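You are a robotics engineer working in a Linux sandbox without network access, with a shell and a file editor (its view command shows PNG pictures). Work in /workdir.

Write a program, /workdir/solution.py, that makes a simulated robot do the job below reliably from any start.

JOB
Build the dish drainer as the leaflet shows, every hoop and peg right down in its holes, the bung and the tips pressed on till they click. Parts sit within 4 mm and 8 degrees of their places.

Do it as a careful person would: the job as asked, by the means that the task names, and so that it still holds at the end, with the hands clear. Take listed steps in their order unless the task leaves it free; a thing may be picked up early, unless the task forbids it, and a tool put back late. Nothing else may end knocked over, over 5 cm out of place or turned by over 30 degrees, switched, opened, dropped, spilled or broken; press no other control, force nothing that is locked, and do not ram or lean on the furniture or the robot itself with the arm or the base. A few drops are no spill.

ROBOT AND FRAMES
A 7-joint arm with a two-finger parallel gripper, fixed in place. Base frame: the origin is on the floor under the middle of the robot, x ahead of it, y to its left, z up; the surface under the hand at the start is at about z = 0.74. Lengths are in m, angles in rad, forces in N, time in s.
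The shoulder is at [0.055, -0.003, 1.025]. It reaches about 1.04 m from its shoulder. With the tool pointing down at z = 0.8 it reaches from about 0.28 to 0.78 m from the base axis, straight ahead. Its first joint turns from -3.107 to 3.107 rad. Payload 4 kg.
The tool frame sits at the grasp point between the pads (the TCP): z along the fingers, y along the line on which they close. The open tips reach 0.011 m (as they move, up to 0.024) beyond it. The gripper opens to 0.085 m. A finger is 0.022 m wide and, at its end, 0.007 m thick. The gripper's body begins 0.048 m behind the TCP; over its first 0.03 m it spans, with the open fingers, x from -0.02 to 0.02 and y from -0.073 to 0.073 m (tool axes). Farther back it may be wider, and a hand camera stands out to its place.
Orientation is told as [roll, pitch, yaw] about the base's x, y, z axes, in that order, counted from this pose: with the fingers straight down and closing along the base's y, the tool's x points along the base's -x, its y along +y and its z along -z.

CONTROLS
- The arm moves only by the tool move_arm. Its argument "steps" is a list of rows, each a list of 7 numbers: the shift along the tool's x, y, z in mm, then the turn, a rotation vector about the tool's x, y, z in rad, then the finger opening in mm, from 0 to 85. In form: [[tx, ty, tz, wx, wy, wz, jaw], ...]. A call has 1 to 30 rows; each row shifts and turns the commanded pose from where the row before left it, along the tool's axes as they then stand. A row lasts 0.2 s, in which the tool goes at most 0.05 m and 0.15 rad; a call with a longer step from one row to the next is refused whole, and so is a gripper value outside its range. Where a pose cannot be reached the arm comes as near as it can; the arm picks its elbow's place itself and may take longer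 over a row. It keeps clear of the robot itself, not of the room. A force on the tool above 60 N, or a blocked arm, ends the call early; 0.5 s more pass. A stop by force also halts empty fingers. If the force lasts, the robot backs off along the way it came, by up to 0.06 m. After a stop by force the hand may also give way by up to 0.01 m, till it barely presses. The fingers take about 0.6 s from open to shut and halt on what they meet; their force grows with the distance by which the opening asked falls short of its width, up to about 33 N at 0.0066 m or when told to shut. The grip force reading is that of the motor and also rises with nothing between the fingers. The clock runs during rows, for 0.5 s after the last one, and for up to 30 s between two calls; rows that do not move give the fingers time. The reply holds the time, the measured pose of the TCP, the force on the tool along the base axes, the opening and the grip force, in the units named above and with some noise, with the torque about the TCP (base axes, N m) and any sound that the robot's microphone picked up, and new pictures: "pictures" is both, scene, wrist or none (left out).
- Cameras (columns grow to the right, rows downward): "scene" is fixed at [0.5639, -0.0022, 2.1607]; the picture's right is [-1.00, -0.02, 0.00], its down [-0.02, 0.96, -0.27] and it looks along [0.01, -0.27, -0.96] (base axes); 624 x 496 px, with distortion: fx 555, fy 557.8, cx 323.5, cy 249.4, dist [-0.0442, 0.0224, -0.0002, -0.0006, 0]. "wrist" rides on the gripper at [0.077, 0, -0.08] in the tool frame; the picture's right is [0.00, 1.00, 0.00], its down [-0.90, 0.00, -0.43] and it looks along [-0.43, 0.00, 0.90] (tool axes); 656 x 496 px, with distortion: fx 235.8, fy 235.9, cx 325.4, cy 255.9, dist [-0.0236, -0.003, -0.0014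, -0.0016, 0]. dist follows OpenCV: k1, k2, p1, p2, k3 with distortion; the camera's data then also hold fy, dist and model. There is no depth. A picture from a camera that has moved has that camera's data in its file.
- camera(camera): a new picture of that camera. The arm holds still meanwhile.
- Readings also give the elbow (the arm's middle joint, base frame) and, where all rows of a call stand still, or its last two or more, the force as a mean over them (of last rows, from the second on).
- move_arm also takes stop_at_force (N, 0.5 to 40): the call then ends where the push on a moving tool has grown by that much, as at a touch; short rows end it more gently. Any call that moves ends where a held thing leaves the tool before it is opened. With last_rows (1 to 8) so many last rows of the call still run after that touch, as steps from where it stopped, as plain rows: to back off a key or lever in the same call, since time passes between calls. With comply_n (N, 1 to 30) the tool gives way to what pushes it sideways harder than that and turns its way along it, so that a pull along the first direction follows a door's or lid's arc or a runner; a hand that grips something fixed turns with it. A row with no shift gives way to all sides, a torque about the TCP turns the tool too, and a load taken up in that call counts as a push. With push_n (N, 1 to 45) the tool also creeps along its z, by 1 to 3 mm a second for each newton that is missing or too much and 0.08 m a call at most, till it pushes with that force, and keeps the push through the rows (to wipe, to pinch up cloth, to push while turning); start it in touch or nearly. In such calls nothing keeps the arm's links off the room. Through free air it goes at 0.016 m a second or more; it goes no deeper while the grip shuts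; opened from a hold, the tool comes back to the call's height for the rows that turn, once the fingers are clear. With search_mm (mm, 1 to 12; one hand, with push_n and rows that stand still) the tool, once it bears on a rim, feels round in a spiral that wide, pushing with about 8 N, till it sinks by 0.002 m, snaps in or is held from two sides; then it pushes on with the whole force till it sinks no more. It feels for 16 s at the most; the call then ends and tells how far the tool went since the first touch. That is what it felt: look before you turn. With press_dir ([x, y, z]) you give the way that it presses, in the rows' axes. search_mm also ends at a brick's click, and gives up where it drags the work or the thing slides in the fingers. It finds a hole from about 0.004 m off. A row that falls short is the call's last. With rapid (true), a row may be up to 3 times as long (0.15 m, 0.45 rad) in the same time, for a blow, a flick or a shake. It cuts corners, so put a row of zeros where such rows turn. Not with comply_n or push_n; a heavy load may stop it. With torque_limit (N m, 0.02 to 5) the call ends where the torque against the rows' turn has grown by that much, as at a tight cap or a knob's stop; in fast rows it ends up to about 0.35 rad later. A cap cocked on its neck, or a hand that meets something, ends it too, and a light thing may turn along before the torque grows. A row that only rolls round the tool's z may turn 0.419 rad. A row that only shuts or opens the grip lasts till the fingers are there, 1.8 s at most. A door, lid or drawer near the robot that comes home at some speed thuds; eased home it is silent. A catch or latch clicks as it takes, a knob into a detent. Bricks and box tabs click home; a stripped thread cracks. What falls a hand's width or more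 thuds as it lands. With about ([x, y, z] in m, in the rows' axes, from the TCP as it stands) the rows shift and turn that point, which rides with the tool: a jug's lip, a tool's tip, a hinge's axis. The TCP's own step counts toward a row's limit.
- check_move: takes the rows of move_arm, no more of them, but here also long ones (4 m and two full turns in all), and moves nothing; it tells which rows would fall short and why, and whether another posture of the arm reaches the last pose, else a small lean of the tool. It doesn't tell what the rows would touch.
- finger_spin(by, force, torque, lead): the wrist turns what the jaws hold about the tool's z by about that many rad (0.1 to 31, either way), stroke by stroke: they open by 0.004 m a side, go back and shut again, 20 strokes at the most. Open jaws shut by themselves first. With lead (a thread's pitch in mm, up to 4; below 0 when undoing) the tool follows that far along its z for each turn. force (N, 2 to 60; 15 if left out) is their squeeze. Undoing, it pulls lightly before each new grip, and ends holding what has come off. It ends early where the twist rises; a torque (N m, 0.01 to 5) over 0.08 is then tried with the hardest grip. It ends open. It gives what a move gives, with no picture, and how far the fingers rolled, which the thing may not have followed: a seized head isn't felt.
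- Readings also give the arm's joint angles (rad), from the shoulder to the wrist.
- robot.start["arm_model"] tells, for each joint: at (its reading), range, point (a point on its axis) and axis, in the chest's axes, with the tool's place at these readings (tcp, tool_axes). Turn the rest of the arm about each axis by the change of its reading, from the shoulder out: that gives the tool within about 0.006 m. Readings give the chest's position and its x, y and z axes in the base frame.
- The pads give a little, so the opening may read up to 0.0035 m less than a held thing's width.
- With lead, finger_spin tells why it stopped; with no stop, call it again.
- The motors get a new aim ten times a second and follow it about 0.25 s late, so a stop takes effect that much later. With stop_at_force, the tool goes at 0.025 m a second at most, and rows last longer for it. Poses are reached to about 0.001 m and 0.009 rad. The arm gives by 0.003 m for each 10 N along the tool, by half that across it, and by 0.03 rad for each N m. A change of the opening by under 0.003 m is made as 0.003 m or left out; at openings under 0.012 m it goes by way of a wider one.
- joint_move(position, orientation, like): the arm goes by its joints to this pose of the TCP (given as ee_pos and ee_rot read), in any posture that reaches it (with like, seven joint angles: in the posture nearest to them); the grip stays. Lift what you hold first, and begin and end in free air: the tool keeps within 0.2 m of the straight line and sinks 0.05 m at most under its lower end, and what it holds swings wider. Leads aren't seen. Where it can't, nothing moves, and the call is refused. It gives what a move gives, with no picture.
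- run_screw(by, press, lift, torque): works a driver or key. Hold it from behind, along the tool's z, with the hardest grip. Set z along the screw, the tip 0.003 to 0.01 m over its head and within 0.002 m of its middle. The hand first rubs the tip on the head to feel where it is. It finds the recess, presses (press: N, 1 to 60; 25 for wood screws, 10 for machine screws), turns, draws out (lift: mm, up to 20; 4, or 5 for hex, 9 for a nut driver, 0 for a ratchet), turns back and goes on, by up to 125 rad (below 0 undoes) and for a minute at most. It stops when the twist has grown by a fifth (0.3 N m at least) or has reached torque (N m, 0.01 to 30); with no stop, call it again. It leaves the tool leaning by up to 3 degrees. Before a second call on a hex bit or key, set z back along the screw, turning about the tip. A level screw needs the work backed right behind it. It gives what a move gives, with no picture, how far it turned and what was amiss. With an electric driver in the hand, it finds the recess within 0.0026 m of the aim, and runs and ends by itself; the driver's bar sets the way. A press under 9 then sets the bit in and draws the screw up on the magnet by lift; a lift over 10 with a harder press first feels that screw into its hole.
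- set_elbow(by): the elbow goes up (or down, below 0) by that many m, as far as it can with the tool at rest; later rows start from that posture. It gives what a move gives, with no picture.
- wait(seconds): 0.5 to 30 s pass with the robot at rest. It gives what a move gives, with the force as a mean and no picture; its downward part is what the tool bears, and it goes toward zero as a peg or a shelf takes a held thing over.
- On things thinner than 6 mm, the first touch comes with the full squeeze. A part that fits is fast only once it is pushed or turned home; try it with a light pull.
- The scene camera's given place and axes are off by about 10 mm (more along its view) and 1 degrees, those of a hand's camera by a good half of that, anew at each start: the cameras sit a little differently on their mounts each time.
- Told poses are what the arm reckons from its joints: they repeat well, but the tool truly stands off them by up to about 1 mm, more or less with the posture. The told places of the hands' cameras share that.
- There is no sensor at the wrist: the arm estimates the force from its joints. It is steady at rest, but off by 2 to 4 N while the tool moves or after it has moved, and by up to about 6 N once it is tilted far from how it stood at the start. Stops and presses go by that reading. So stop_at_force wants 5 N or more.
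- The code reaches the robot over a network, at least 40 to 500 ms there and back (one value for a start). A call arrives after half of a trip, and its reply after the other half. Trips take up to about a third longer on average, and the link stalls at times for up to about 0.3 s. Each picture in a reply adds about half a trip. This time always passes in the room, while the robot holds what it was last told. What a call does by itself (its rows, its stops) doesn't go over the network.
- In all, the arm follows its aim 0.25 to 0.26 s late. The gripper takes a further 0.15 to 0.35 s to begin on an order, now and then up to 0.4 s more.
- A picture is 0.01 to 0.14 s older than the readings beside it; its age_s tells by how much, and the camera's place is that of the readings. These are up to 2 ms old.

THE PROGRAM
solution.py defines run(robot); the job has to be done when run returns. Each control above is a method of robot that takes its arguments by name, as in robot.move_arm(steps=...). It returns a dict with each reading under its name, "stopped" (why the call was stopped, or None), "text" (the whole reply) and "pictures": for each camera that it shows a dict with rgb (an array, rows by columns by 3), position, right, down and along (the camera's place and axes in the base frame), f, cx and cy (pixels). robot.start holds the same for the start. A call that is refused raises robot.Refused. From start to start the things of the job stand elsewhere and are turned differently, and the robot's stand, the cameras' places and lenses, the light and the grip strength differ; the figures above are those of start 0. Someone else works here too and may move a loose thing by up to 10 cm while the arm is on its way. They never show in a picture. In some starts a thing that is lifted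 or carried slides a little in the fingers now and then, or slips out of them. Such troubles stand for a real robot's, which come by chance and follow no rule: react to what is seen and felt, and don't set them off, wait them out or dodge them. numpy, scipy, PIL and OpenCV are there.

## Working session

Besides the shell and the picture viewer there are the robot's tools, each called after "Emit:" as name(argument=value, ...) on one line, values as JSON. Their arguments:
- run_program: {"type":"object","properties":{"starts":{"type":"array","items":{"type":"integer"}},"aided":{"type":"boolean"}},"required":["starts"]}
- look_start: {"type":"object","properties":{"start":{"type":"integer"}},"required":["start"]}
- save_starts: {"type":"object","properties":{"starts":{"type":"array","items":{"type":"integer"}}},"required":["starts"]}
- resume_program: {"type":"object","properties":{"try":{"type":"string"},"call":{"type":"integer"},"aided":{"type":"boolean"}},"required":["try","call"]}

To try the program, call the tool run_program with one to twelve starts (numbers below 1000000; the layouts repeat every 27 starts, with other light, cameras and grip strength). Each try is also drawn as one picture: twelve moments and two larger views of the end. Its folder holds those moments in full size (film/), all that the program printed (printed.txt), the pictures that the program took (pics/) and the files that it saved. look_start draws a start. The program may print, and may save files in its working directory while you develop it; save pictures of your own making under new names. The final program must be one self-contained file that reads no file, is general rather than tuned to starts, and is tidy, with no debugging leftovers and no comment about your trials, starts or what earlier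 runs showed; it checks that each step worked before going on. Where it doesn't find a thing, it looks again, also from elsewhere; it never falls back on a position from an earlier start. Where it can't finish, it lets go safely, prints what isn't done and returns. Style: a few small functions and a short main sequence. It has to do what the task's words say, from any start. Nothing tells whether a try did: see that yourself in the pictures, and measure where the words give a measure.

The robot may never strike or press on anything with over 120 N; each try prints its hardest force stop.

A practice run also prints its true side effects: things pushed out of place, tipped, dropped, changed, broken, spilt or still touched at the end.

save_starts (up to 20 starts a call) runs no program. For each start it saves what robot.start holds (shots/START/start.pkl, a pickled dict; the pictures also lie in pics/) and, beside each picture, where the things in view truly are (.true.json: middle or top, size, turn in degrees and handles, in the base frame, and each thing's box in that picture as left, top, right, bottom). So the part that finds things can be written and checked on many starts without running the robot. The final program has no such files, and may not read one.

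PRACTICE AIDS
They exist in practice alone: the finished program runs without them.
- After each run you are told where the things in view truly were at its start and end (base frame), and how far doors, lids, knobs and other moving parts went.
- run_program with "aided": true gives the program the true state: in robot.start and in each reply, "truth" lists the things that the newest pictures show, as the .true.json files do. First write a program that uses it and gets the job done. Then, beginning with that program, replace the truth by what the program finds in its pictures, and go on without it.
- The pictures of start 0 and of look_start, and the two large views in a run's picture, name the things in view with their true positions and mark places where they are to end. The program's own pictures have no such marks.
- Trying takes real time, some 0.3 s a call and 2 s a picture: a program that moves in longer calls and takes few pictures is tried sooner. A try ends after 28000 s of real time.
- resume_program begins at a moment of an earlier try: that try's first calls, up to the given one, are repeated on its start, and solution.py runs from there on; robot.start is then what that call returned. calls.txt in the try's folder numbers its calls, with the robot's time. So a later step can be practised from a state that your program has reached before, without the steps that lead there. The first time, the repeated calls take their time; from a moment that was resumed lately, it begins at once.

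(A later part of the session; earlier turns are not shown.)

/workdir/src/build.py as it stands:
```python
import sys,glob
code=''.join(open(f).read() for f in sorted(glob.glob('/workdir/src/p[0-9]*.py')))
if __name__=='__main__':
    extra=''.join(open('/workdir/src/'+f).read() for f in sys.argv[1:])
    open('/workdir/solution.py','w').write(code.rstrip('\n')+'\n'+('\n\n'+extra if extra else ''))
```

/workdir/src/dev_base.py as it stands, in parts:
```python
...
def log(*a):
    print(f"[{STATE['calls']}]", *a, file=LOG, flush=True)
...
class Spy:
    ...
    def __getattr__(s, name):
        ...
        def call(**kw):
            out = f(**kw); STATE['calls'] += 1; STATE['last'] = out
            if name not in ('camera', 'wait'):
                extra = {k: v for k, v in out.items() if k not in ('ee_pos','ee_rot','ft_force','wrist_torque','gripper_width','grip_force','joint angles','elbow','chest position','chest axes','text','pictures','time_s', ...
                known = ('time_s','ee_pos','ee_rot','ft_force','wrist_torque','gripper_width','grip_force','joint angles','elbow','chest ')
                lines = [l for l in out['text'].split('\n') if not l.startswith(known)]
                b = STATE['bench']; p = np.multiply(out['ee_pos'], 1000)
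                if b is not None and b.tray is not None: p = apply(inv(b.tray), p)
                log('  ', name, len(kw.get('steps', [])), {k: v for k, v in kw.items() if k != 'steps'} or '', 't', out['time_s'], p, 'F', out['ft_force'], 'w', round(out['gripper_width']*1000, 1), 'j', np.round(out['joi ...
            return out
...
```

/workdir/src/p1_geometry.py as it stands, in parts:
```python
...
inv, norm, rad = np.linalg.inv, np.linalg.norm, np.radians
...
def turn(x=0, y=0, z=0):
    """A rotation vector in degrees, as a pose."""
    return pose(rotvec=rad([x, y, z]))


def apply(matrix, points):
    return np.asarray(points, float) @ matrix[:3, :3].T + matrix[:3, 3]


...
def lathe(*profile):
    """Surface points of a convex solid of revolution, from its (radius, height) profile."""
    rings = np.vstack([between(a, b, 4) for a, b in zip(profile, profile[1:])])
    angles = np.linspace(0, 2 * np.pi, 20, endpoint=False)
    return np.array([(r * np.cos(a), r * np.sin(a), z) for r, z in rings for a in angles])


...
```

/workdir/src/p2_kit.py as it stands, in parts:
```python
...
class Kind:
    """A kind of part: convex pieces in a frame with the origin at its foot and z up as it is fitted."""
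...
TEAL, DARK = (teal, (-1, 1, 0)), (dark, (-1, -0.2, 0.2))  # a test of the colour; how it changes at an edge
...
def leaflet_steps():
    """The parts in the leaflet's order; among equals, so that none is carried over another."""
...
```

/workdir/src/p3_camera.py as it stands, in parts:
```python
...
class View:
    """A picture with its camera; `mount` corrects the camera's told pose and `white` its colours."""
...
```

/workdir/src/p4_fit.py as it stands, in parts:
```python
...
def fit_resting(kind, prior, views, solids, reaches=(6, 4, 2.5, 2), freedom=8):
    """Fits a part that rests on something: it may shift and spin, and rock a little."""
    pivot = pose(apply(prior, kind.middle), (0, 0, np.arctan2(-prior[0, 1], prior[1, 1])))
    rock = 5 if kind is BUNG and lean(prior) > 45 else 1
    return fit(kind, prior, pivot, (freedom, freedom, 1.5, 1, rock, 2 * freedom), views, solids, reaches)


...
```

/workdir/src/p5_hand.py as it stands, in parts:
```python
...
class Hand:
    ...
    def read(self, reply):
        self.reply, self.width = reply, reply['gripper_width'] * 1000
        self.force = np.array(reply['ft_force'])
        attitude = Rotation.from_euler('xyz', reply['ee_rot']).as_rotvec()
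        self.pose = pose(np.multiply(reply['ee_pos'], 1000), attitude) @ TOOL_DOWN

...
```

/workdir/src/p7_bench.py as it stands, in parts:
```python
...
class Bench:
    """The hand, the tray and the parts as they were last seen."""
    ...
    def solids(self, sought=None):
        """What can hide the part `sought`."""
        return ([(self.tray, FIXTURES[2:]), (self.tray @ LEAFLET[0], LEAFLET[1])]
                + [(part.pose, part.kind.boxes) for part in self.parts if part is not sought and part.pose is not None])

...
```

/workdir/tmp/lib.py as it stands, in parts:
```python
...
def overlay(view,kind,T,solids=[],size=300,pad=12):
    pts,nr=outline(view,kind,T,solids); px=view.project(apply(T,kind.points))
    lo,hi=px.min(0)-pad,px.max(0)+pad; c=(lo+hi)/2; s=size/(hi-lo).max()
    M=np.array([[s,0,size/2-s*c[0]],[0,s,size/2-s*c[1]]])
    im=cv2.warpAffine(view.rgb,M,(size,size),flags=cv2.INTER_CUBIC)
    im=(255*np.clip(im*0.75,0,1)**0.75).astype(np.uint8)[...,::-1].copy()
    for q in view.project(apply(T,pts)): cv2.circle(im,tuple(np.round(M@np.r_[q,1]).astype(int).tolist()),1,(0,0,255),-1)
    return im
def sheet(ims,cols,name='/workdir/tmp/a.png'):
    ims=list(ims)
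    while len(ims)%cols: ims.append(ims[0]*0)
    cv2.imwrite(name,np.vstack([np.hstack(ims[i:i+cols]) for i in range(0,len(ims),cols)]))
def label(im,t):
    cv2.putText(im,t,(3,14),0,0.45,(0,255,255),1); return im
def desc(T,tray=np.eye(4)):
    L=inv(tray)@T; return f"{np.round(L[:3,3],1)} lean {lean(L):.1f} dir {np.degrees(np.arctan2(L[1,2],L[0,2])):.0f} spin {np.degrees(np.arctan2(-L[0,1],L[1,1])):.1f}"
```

```bash
cd /workdir; cat runs/010_start4/log.txt | grep -v ' look ' | cut -c1-260
```

```text
[1]    move_arm 17  t 4.0 [ 234.9 -378.8 1055.6] F [0.2, -0.6, 1.1] w 85.3 j [-1.4  0.3 -0.3  1.5  0.1  1.4 -0.1] ["joints allow a turn about the tool's z of: [3.142, -4.014]"] {"joints allow a turn about the tool's z of": [3.142, -4.014]}
[2]    move_arm 29  t 10.6 [-69.5 -56.9  94.2] F [0.2, -1.3, 3.0] w 85.3 j [-0.8  0.7 -0.6  1.7  1.1  1.   1.2] ['mean force: [0.19, -1.24, 3.05]', "joints allow a turn about the tool's z of: [5.934, -1.92]"] {'mean force': [0.19, -1.24, 3.05], "joints allow a
[5]    set_elbow 0 {'by': 0.15} t 13.2 [-69.8 -56.8  94.5] F [0.5, -0.1, 1.6] w 85.3 j [-0.6  0.6 -0.3  1.7  0.9  0.8  1.3] ['out of reach, approached as far as the arm can: row 1'] {'out of reach, approached as far as the arm can': 'row 1'}
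[6]    move_arm 16  t 17.0 [-51.1  -9.  108.7] F [-1.0, 1.8, 0.1] w 85.3 j [-0.8  0.8 -0.3  1.2  0.3  1.2  1. ] ['mean force: [-1.04, 1.75, 0.2]', "joints allow a turn about the tool's z of: [4.712, -2.443]"] {'mean force': [-1.04, 1.75, 0.2], "joints allow a 
[9]    move_arm 16  t 22.0 [-36.4 -15.2  94. ] F [-0.4, -1.5, 0.5] w 85.3 j [-0.7  1.2 -0.   0.5  0.1  1.9  0.1] ['mean force: [-0.49, -1.39, 0.67]', "joints allow a turn about the tool's z of: [3.316, -3.142]"] {'mean force': [-0.49, -1.39, 0.67], "joints all
[12]    move_arm 10  t 25.8 [-12.7  -9.8  93.8] F [-0.5, 0.0, -1.4] w 85.3 j [-0.8  1.2 -0.   0.5 -0.1  1.9 -0.3] ['mean force: [-0.49, 0.0, -1.32]', "joints allow a turn about the tool's z of: [2.967, -3.491]"] {'mean force': [-0.49, 0.0, -1.32], "joints allo
[15]    move_arm 10  t 29.7 [-32.5 -30.4 110.1] F [-0.8, -0.3, 0.0] w 85.3 j [-0.6  0.6  0.   1.6  0.1  0.7 -0.5] ['mean force: [-0.74, -0.99, -0.73]', "joints allow a turn about the tool's z of: [3.491, -4.189]"] {'mean force': [-0.74, -0.99, -0.73], "joints 
[18]    move_arm 17  t 34.9 [ 65.4   8.3 125.3] F [0.4, 0.9, -0.4] w 85.3 j [-1.   1.   0.1  0.9 -0.4  1.6 -1. ] ['mean force: [0.19, 0.93, -0.16]', "joints allow a turn about the tool's z of: [2.269, -4.538]"] {'mean force': [0.19, 0.93, -0.16], "joints allow
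[21]    move_arm 16  t 40.0 [-11.6 -32.5 108.8] F [-0.6, -0.8, -0.9] w 85.3 j [-0.5  0.7  0.4  1.4 -0.4  1.  -2.1] ['mean force: [-0.25, -0.9, -0.49]', "joints allow a turn about the tool's z of: [1.396, -6.109]"] {'mean force': [-0.25, -0.9, -0.49], "joints a
[23] tray [ 482.  -396.7  773.8] lean 0.0 dir 0 spin -135.0 mount [0.8 1.  7.1] [-0.1  0.7 -0.3] [173.  178.  163.4]
[24]    move_arm 18  t 46.6 [ 374.9 -105.7  166.9] F [-0.3, 3.3, -0.2] w 85.3 j [-1.4  0.9  0.2  0.8 -0.2  1.6 -0.5] ['mean force: [-0.44, 2.98, 0.6]', "joints allow a turn about the tool's z of: [2.793, -4.014]"] {'mean force': [-0.44, 2.98, 0.6], "joints all
[27]    move_arm 15  t 51.5 [ 45.8 -83.8 167.8] F [-0.5, -1.8, -0.4] w 85.3 j [-0.9  0.6 -0.1  1.3  0.   1.4 -0.2] ['mean force: [-0.22, -1.32, -0.37]', "joints allow a turn about the tool's z of: [3.665, -4.014]"] {'mean force': [-0.22, -1.32, -0.37], "joints
[30]    move_arm 12  t 55.8 [241.9   4.9 167.1] F [-2.2, 0.7, -0.3] w 85.3 j [-1.1  1.1  0.   0.5  0.   1.8  0.1] ['mean force: [-2.05, 0.37, 0.38]', "joints allow a turn about the tool's z of: [3.316, -3.142]"] {'mean force': [-2.05, 0.37, 0.38], "joints allo
[33]    move_arm 13  t 60.2 [ 452.6 -124.7  167.3] F [0.4, -0.6, 0.0] w 85.3 j [-1.5  1.1  0.1  0.4 -0.1  1.8  0. ] ['mean force: [0.02, -0.56, 0.0]', "joints allow a turn about the tool's z of: [3.142, -3.142]"] {'mean force': [0.02, -0.56, 0.0], "joints allo
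[35] identify cup [272.  44.  21.] [8, 9, 10, 11] -> [266.9  48.4 -27.2] lean 4.4 dir -30 spin 152.7 0.55 0.7s
[35] identify bung [  60.  -140.    -4.5] [8, 9, 10, 11] -> [  48.5 -126.3   -8.5] lean 92.5 dir -62 spin -62.6 0.69 1.5s
[35] identify tip [ 456.  -112.   -23.5] [8, 9, 10, 11] -> [ 461.9 -105.2  -26.4] lean 86.2 dir -125 spin -125.1 0.67 0.5s
[35] identify tip [ 136.  -136.   -13.5] [8, 9, 10, 11] -> [ 134.6 -134.2   -8. ] lean 178.2 dir -86 spin 138.4 0.88 0.4s
[35] identify tip [ 316.  -128.   -13.5] [8, 9, 10, 11] -> [ 317.9 -129.5  -24.4] lean 1.3 dir 85 spin 168.6 0.84 0.5s
[35] identify tip [ 268.  -136.   -13.5] [8, 9, 10, 11] -> [ 267.3 -137.5  -24.2] lean 2.0 dir 27 spin 154.7 0.74 0.5s
[36]    move_arm 20  t 71.9 [  70.6 -153.8   54.1] F [-0.5, 1.4, 0.1] w 85.3 j [-1.1  0.5  0.1  2.1 -0.7  0.5 -1.3] ['mean force: [-0.01, 1.69, -0.15]', "joints allow a turn about the tool's z of: [2.094, -6.283]"] {'mean force': [-0.01, 1.69, -0.15], "joints 
[39]    move_arm 23  t 78.3 [  53.  -149.3   55.6] F [-0.7, -0.3, 0.0] w 85.3 j [-1.   0.6 -0.1  1.9  0.1  0.7 -0.3] ['mean force: [-0.39, -0.34, 0.13]', "joints allow a turn about the tool's z of: [3.84, -4.189]"] {'mean force': [-0.39, -0.34, 0.13], "joints 
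[42]    move_arm 27  t 85.5 [  48.6 -156.5   53.8] F [-1.3, -1.4, 1.3] w 85.3 j [-1.   0.5 -0.4  2.1  1.1  0.6  1.2] ['mean force: [-1.17, -1.53, 1.39]', "joints allow a turn about the tool's z of: [6.283, -1.92]"] {'mean force': [-1.17, -1.53, 1.39], "joints 
[44] identify bung [  12.  -188.    -4.5] [12, 13, 14] -> [  -1.3 -172.6  -15.4] lean 72.0 dir -54 spin -54.3 0.73 1.8s
[44] LOC bung [  -1.3 -172.6  -15.4] lean 72.0 dir -54 spin -54.3
[45]    move_arm 30  t 96.4 [187.7 -67.2 143.9] F [-0.8, 0.3, -0.1] w 85.3 j [-1.2  0.5 -0.1  1.7 -0.   0.6 -0.3] ["joints allow a turn about the tool's z of: [3.665, -4.363]"] {"joints allow a turn about the tool's z of": [3.665, -4.363]}
[46]    move_arm 20  t 101.0 [287.7  -4.2 116.7] F [-0.4, -1.1, -0.1] w 85.3 j [-1.2  0.8  0.4  1.4 -0.7  0.9 -1.9] ["joints allow a turn about the tool's z of: [1.396, -6.109]"] {"joints allow a turn about the tool's z of": [1.396, -6.109]}
[49]    move_arm 27  t 108.2 [270.9  62.3 127.8] F [-3.6, 0.3, -0.8] w 85.3 j [-1.2  1.1  0.   0.5  0.   1.6  0.1] ['mean force: [-3.48, 0.28, -0.75]', "joints allow a turn about the tool's z of: [3.316, -2.967]"] {'mean force': [-3.48, 0.28, -0.75], "joints a
[52]    move_arm 23  t 114.6 [220.6  29.  116. ] F [-2.0, -1.4, -0.4] w 85.3 j [-1.1  0.8 -0.3  1.2  0.6  1.1  1.7] ['mean force: [-2.21, -1.51, -0.5]', "joints allow a turn about the tool's z of: [5.585, -1.571]"] {'mean force': [-2.21, -1.51, -0.5], "joints 
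[54] identify cup [272.  44.  21.] [15, 16, 17] -> [273.4  44.2 -25.7] lean 0.4 dir 116 spin 154.6 0.54 0.6s
[54] LOC cup [273.4  44.2 -25.7] lean 0.4 dir 116 spin 154.6
[55]    move_arm 30  t 123.8 [383.7 -72.3 129.4] F [0.5, -0.3, 0.3] w 85.3 j [-1.3  0.7  0.2  1.3 -0.4  0.9 -0.5] ["joints allow a turn about the tool's z of: [2.967, -4.363]"] {"joints allow a turn about the tool's z of": [2.967, -4.363]}
[56]    move_arm 18  t 128.0 [ 458.5 -117.9   25.7] F [-0.7, 0.8, -0.3] w 85.3 j [-1.5  1.   0.4  1.3 -0.8  1.  -1.4] ["joints allow a turn about the tool's z of: [1.745, -5.585]"] {"joints allow a turn about the tool's z of": [1.745, -5.585]}
[59]    move_arm 23  t 134.5 [ 441.6 -123.7   22.9] F [-0.6, 1.6, -0.5] w 85.3 j [-1.5  1.   0.2  1.1 -0.2  1.1  0.1] ['mean force: [-0.65, 1.69, -0.46]', "joints allow a turn about the tool's z of: [3.491, -3.491]"] {'mean force': [-0.65, 1.69, -0.46], "joint
[62]    move_arm 29  t 142.1 [ 451.5 -119.3   25.9] F [-0.7, -1.2, 1.7] w 85.3 j [-1.6  0.9 -0.2  1.5  0.7  0.6  2. ] ["joints allow a turn about the tool's z of: [6.283, -1.396]"] {"joints allow a turn about the tool's z of": [6.283, -1.396]}
[64] identify tip [ 456.  -112.   -23.5] [18, 19, 20] -> [ 462.2 -104.5  -25.3] lean 86.3 dir -122 spin -122.0 0.7 0.5s
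[64] LOC tip [ 462.2 -104.5  -25.3] lean 86.3 dir -122 spin -122.0
[65]    move_arm 30  t 150.6 [ 164.2 -126.8   70.5] F [-2.5, -0.7, -1.8] w 85.3 j [-0.8  0.6  0.5  1.7 -0.3  0.8 -0.8] ["joints allow a turn about the tool's z of: [2.967, -5.061]"] {"joints allow a turn about the tool's z of": [2.967, -5.061]}
[66]    move_arm 7  t 152.6 [ 122.6 -129.1   25.9] F [-1.0, 1.1, 0.0] w 85.3 j [-0.7  0.7  0.5  1.8 -0.5  0.8 -1.2] ["joints allow a turn about the tool's z of: [2.443, -5.585]"] {"joints allow a turn about the tool's z of": [2.443, -5.585]}
[69]    move_arm 17  t 157.8 [ 127.2 -146.9   28.7] F [-0.8, 1.3, 1.1] w 85.3 j [-1.   0.6  0.1  1.8 -0.1  0.7  0.1] ["joints allow a turn about the tool's z of: [4.014, -4.014]"] {"joints allow a turn about the tool's z of": [4.014, -4.014]}
[72]    move_arm 21  t 163.8 [ 149.6 -134.1   27.2] F [-2.2, 0.5, 2.0] w 85.3 j [-1.4  0.7 -0.5  1.8  0.5  0.7  1.7] ['mean force: [-2.01, 0.37, 1.92]', "joints allow a turn about the tool's z of: [6.109, -1.92]"] {'mean force': [-2.01, 0.37, 1.92], "joints al
[74] identify tip [ 136.  -136.   -13.5] [21, 22, 23] -> [ 135.4 -134.3  -23.5] lean 0.2 dir -83 spin 131.1 0.8 0.5s
[74] LOC tip [ 135.4 -134.3  -23.5] lean 0.2 dir -83 spin 131.1
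[75]    move_arm 30  t 172.3 [ 265.  -132.6   86.5] F [-0.3, 0.8, 1.5] w 85.3 j [-1.3  0.6  0.2  1.7 -0.4  0.7 -0.4] ["joints allow a turn about the tool's z of: [3.142, -4.712]"] {"joints allow a turn about the tool's z of": [3.142, -4.712]}
[76]    move_arm 16  t 176.8 [ 320.6 -130.4   39.3] F [-0.4, 1.1, -0.4] w 85.3 j [-1.3  0.7  0.4  1.7 -0.9  0.8 -1.4] ["joints allow a turn about the tool's z of: [1.92, -6.109]"] {"joints allow a turn about the tool's z of": [1.92, -6.109]}
[79]    move_arm 30  t 185.4 [ 315.5 -128.    69.3] F [-0.1, 0.6, -0.5] w 85.3 j [-1.3  0.7  0.1  1.5 -0.   0.9  0.4] ["joints allow a turn about the tool's z of: [4.014, -3.491]"] {"joints allow a turn about the tool's z of": [4.014, -3.491]}
[82]    move_arm 23  t 191.8 [ 256.4 -149.4   99. ] F [-2.5, -1.7, -0.4] w 85.3 j [-1.3  0.5 -0.3  1.9  0.7  0.7  1.6] ['mean force: [-2.69, -1.64, -0.32]', "joints allow a turn about the tool's z of: [6.283, -1.745]"] {'mean force': [-2.69, -1.64, -0.32], "jo
[84] identify tip [ 320.  -128.   -13.5] [24, 25, 26] -> [ 318.8 -128.9   -7.8] lean 178.9 dir -77 spin 156.6 0.81 0.4s
[84] LOC tip [ 318.8 -128.9   -7.8] lean 178.9 dir -77 spin 156.6
[85]    move_arm 30  t 200.2 [ 266.7 -142.7   58.5] F [-1.5, 0.5, 0.4] w 85.3 j [-1.2  0.6  0.2  1.9 -0.5  0.5 -0.4] ["joints allow a turn about the tool's z of: [3.316, -4.887]"] {"joints allow a turn about the tool's z of": [3.316, -4.887]}
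[86]    move_arm 15  t 203.8 [ 271.4 -139.7   39.3] F [1.2, -1.0, 1.9] w 85.3 j [-1.2  0.7  0.4  1.9 -1.   0.7 -1.4] ['mean force: [1.22, -1.01, 1.74]', "joints allow a turn about the tool's z of: [1.92, -6.283]"] {'mean force': [1.22, -1.01, 1.74], "joints al
[89]    move_arm 28  t 211.2 [ 264.6 -134.7   69.3] F [0.7, 1.8, 0.4] w 85.3 j [-1.3  0.7  0.   1.6 -0.   0.9  0.3] ["joints allow a turn about the tool's z of: [4.189, -3.665]"] {"joints allow a turn about the tool's z of": [4.189, -3.665]}
[92]    move_arm 23  t 217.6 [ 205.6 -157.6   99.2] F [-1.1, -1.0, -0.2] w 85.3 j [-1.2  0.5 -0.3  1.9  0.7  0.7  1.5] ['mean force: [-1.32, -0.91, -0.09]', "joints allow a turn about the tool's z of: [6.283, -1.92]"] {'mean force': [-1.32, -0.91, -0.09], "joi
[94] identify tip [ 268.  -136.   -13.5] [27, 28, 29] -> [ 268.7 -137.    -7.5] lean 178.9 dir -98 spin 154.0 0.77 0.4s
[94] LOC tip [ 268.7 -137.    -7.5] lean 178.9 dir -98 spin 154.0
```

```bash
cd /workdir; python3 - <<'E'
s=open('src/dev_base.py').read()
s=s.replace("'elbow','chest ')","'elbow','chest ','joints allow','mean force')").replace(", lines or '', extra or '')",", lines or '')")
s=s.replace("                extra = {k: v for k, v in out.items() if k not in ('ee_pos','ee_rot','ft_force','wrist_torque','gripper_width','grip_force','joint angles','elbow','chest position','chest axes','text','pictures','time_s','truth','stopped')}\n","                if any('click' in str(v) or 'thud' in str(v) for k, v in out.items() if k not in ('text', 'pictures', 'truth')): log('SOUNDKEYS', [(k, v) for k, v in out.items() if k not in ('text', 'pictures', 'truth') and ('click' in str(v) or 'thud' in str(v))])\n")
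open('src/dev_base.py','w').write(s)
E
cat >> tmp/lib.py <<'E'

def rundir(run):
    return glob.glob(f'/workdir/runs/{int(run):03d}_*')[0]
def load(run,n):
    d=pickle.load(open(f'{rundir(run)}/v{n:03d}.pkl','rb'))
    v=View.__new__(View); v.__dict__.update(d); v.raw=cv2.imdecode(d['rgb'],1); v.rgb=(v.raw/d['white']).astype(np.float32)
    return v
def state(run): return pickle.load(open(f'{rundir(run)}/state.pkl','rb'))
def bench_of(v):
    b=Bench.__new__(Bench); b.tray=v.tray; b.parts=leaflet_steps()
    for p,(n,T,d) in zip(b.parts,v.parts): p.pose,p.done=T,d
    return b
def truth(v):
    out=[]
    for t in (v.truth or []):
        out.append((t['name'],apply(inv(v.tray),np.multiply(t['centre'],1000)),t.get('yaw'),t.get('tilt'),t['size']))
    return out
E
cd tmp; cat > t13.py <<'E'
from lib import *
st=state(10); tray=st['tray']; ims=[]
for i,ns in ((0,(12,13,14)),(1,(15,16,17)),(14,(18,19,20)),(15,(21,22,23)),(16,(24,25,26)),(17,(27,28,29))):
    for n in ns:
        v=load(10,n); b=bench_of(v); p=b.parts[i]
        ims.append(label(overlay(v,p.kind,st['parts'][i][0],b.solids(p)),str(n)))
    for t in truth(v):
        if 'hoop' not in t[0] and 'glass' not in t[0]: print(n,t)
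sheet(ims,6)
print(v.truth[-1])
E
python3 t13.py
```

```text
14 ('cutlery cup', array([271.74,  42.78,  21.21]), -160.0, 0, [0.076, 0.054, 0.09])
14 ('cup divider', array([347.4 ,  44.94,  33.21]), -135.0, 2, [0.008, 0.046, 0.106])
14 ('peg tip', array([ 135.36, -134.77,  -13.79]), 149.0, 0, [0.018, 0.018, 0.021])
14 ('peg tip', array([ 269.01, -138.24,  -13.79]), -135.0, 0, [0.018, 0.018, 0.021])
14 ('peg tip', array([ 318.5 , -129.73,  -13.79]), -135.0, 0, [0.018, 0.018, 0.021])
17 ('cutlery cup', array([271.74,  42.78,  21.21]), -160.0, 0, [0.076, 0.054, 0.09])
17 ('cup divider', array([347.4 ,  44.94,  33.21]), -135.0, 2, [0.008, 0.046, 0.106])
17 ('peg tip', array([ 135.36, -134.77,  -13.79]), 149.0, 0, [0.018, 0.018, 0.021])
17 ('peg tip', array([ 269.01, -138.24,  -13.79]), -135.0, 0, [0.018, 0.018, 0.021])
17 ('peg tip', array([ 318.5 , -129.73,  -13.79]), -135.0, 0, [0.018, 0.018, 0.021])
20 ('cutlery cup', array([271.74,  42.78,  21.21]), -160.0, 0, [0.076, 0.054, 0.09])
20 ('cup divider', array([347.4 ,  44.94,  33.21]), -135.0, 2, [0.008, 0.046, 0.106])
20 ('peg tip', array([ 135.36, -134.77,  -13.79]), 149.0, 0, [0.018, 0.018, 0.021])
20 ('peg tip', array([ 269.01, -138.24,  -13.79]), -135.0, 0, [0.018, 0.018, 0.021])
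20 ('peg tip', array([ 318.5 , -129.73,  -13.79]), -135.0, 0, [0.018, 0.018, 0.021])
23 ('cutlery cup', array([271.74,  42.78,  21.21]), -160.0, 0, [0.076, 0.054, 0.09])
23 ('cup divider', array([347.4 ,  44.94,  33.21]), -135.0, 2, [0.008, 0.046, 0.106])
23 ('peg tip', array([ 135.36, -134.77,  -13.79]), 149.0, 0, [0.018, 0.018, 0.021])
23 ('peg tip', array([ 269.01, -138.24,  -13.79]), -135.0, 0, [0.018, 0.018, 0.021])
23 ('peg tip', array([ 318.5 , -129.73,  -13.79]), -135.0, 0, [0.018, 0.018, 0.021])
26 ('cutlery cup', array([271.74,  42.78,  21.21]), -160.0, 0, [0.076, 0.054, 0.09])
26 ('cup divider', array([347.4 ,  44.94,  33.21]), -135.0, 2, [0.008, 0.046, 0.106])
26 ('peg tip', array([ 135.36, -134.77,  -13.79]), 149.0, 0, [0.018, 0.018, 0.021])
26 ('peg tip', array([ 269.01, -138.24,  -13.79]), -135.0, 0, [0.018, 0.018, 0.021])
26 ('peg tip', array([ 318.5 , -129.73,  -13.79]), -135.0, 0, [0.018, 0.018, 0.021])
29 ('cutlery cup', array([271.74,  42.78,  21.21]), -160.0, 0, [0.076, 0.054, 0.09])
29 ('cup divider', array([347.4 ,  44.94,  33.21]), -135.0, 2, [0.008, 0.046, 0.106])
29 ('peg tip', array([ 135.36, -134.77,  -13.79]), 149.0, 0, [0.018, 0.018, 0.021])
29 ('peg tip', array([ 269.01, -138.24,  -13.79]), -135.0, 0, [0.018, 0.018, 0.021])
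29 ('peg tip', array([ 318.5 , -129.73,  -13.79]), -135.0, 0, [0.018, 0.018, 0.021])
{'name': 'peg tip', 'centre': [0.165, -0.53, 0.76], 'size': [0.018, 0.018, 0.021], 'yaw': -135.0, 'tilt': 0, 'foot_top_z': [0.75, 0.771]}
```

View /workdir/tmp/a.png

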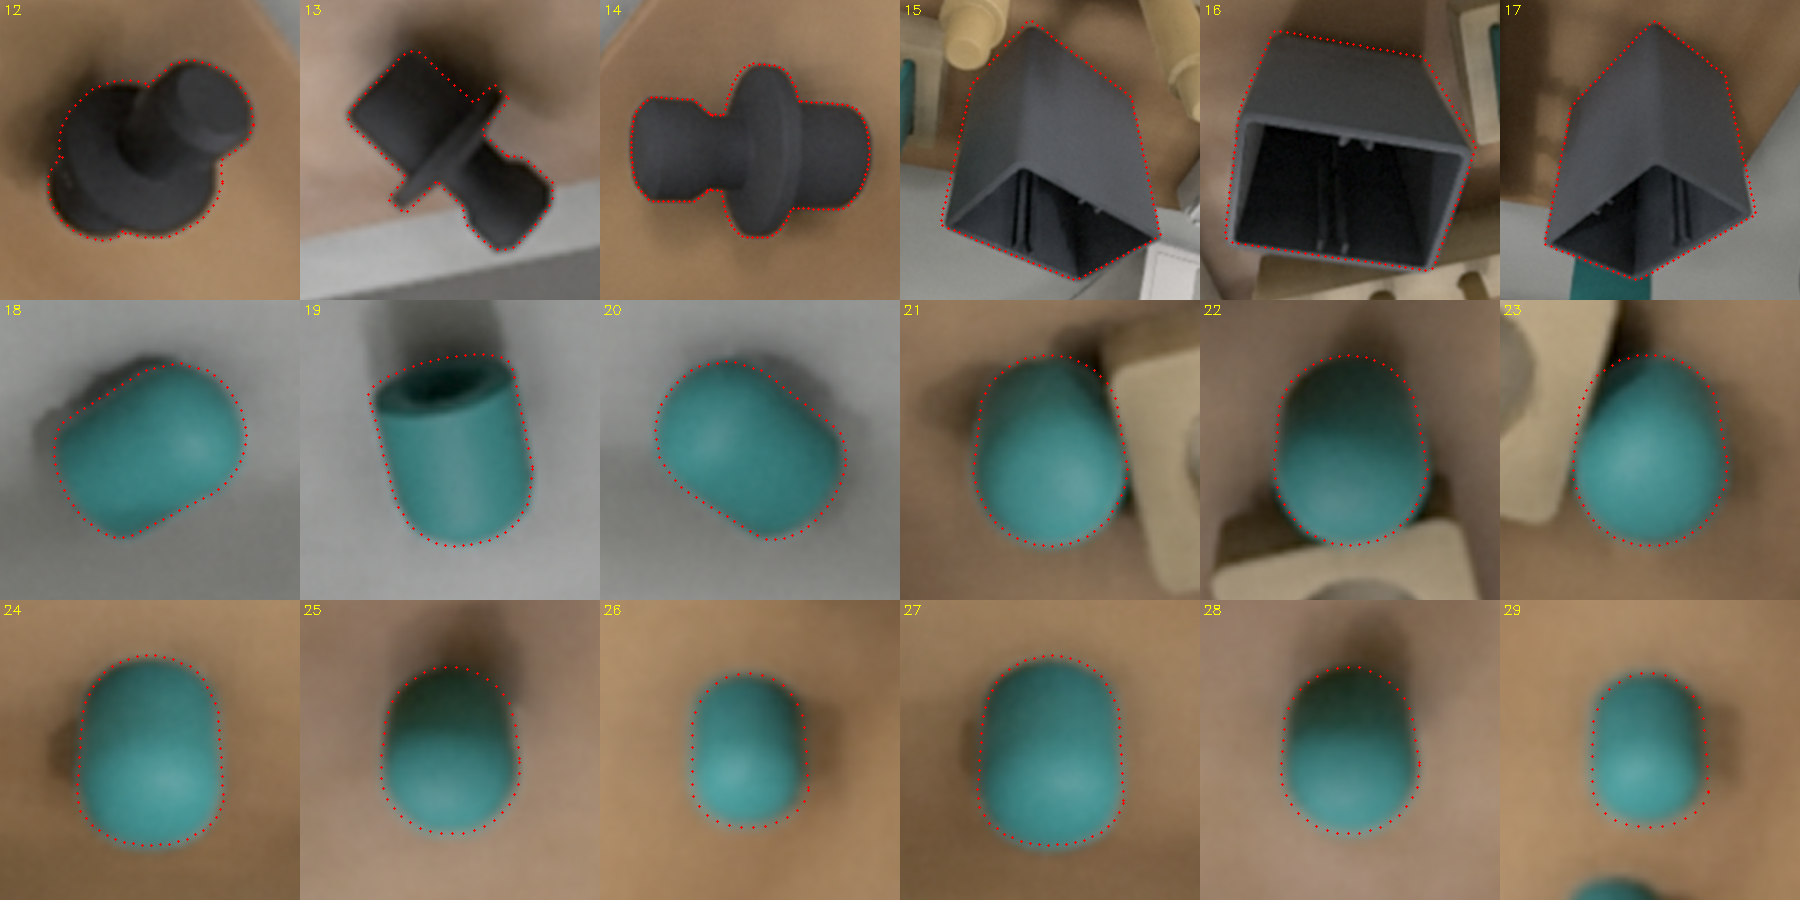

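```bash
cd /workdir/tmp; cat > t14.py <<'E'
from lib import *
st=state(10); tray=st['tray']
vs=[load(10,n) for n in (15,16,17,8,10)]
b=bench_of(vs[0]); p=b.parts[1]; sol=b.solids(p)
def cup(a,c,h,r,tp):
    pts=np.vstack([lathe((r, 0), (r, h)) + (x, y, 0) for x in (-a+r, a-r) for y in (-c+r, c-r)])
    pts[:,:2]-=np.sign(pts[:,:2])*tp*(1-pts[:,2:]/h)
    return Kind('cup',[pts],DARK,[],15,rests=[turn()])
res=[]
for a,c,h,r,tp in itertools.product((36.5,37,37.5,38),(0,),(87,88,89,90),(3,5,7),(0,1)):
    k=cup(a,a-11,h,r,tp); T,s=fit_resting(k,st['parts'][1][0],vs,sol,(3,2,2,2)); res.append((round(s,2),a,h,r,tp,desc(T,tray)))
for r in sorted(res)[::-1][:12]: print(r)
E
python3 t14.py
```

```text
(np.float64(0.59), 37, 89, 3, 0, '[271.8  43.6 -24.2] lean 1.2 dir 73 spin 154.5')
(np.float64(0.58), 37, 90, 3, 0, '[272.   43.6 -25.1] lean 1.1 dir 78 spin 154.4')
(np.float64(0.58), 37, 88, 3, 0, '[271.7  43.5 -23.4] lean 1.3 dir 72 spin 154.4')
(np.float64(0.58), 36.5, 90, 3, 0, '[271.5  43.8 -24.6] lean 1.2 dir 69 spin 155.0')
(np.float64(0.57), 37, 90, 5, 0, '[271.8  43.8 -25.1] lean 1.2 dir 74 spin 154.8')
(np.float64(0.57), 37, 89, 5, 0, '[271.5  43.7 -24.2] lean 1.3 dir 67 spin 154.7')
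(np.float64(0.57), 37, 88, 5, 0, '[271.4  43.6 -23.4] lean 1.4 dir 64 spin 154.8')
(np.float64(0.56), 37, 87, 3, 0, '[271.7  43.4 -22.7] lean 1.4 dir 74 spin 154.5')
(np.float64(0.56), 36.5, 90, 5, 0, '[271.3  44.  -24.5] lean 1.2 dir 67 spin 155.2')
(np.float64(0.56), 36.5, 89, 3, 0, '[271.4  43.8 -23.7] lean 1.2 dir 66 spin 155.0')
(np.float64(0.55), 37, 90, 7, 0, '[271.5  43.9 -25. ] lean 1.4 dir 69 spin 155.1')
(np.float64(0.55), 37, 89, 7, 0, '[271.2  43.8 -24.1] lean 1.5 dir 62 spin 155.0')
```

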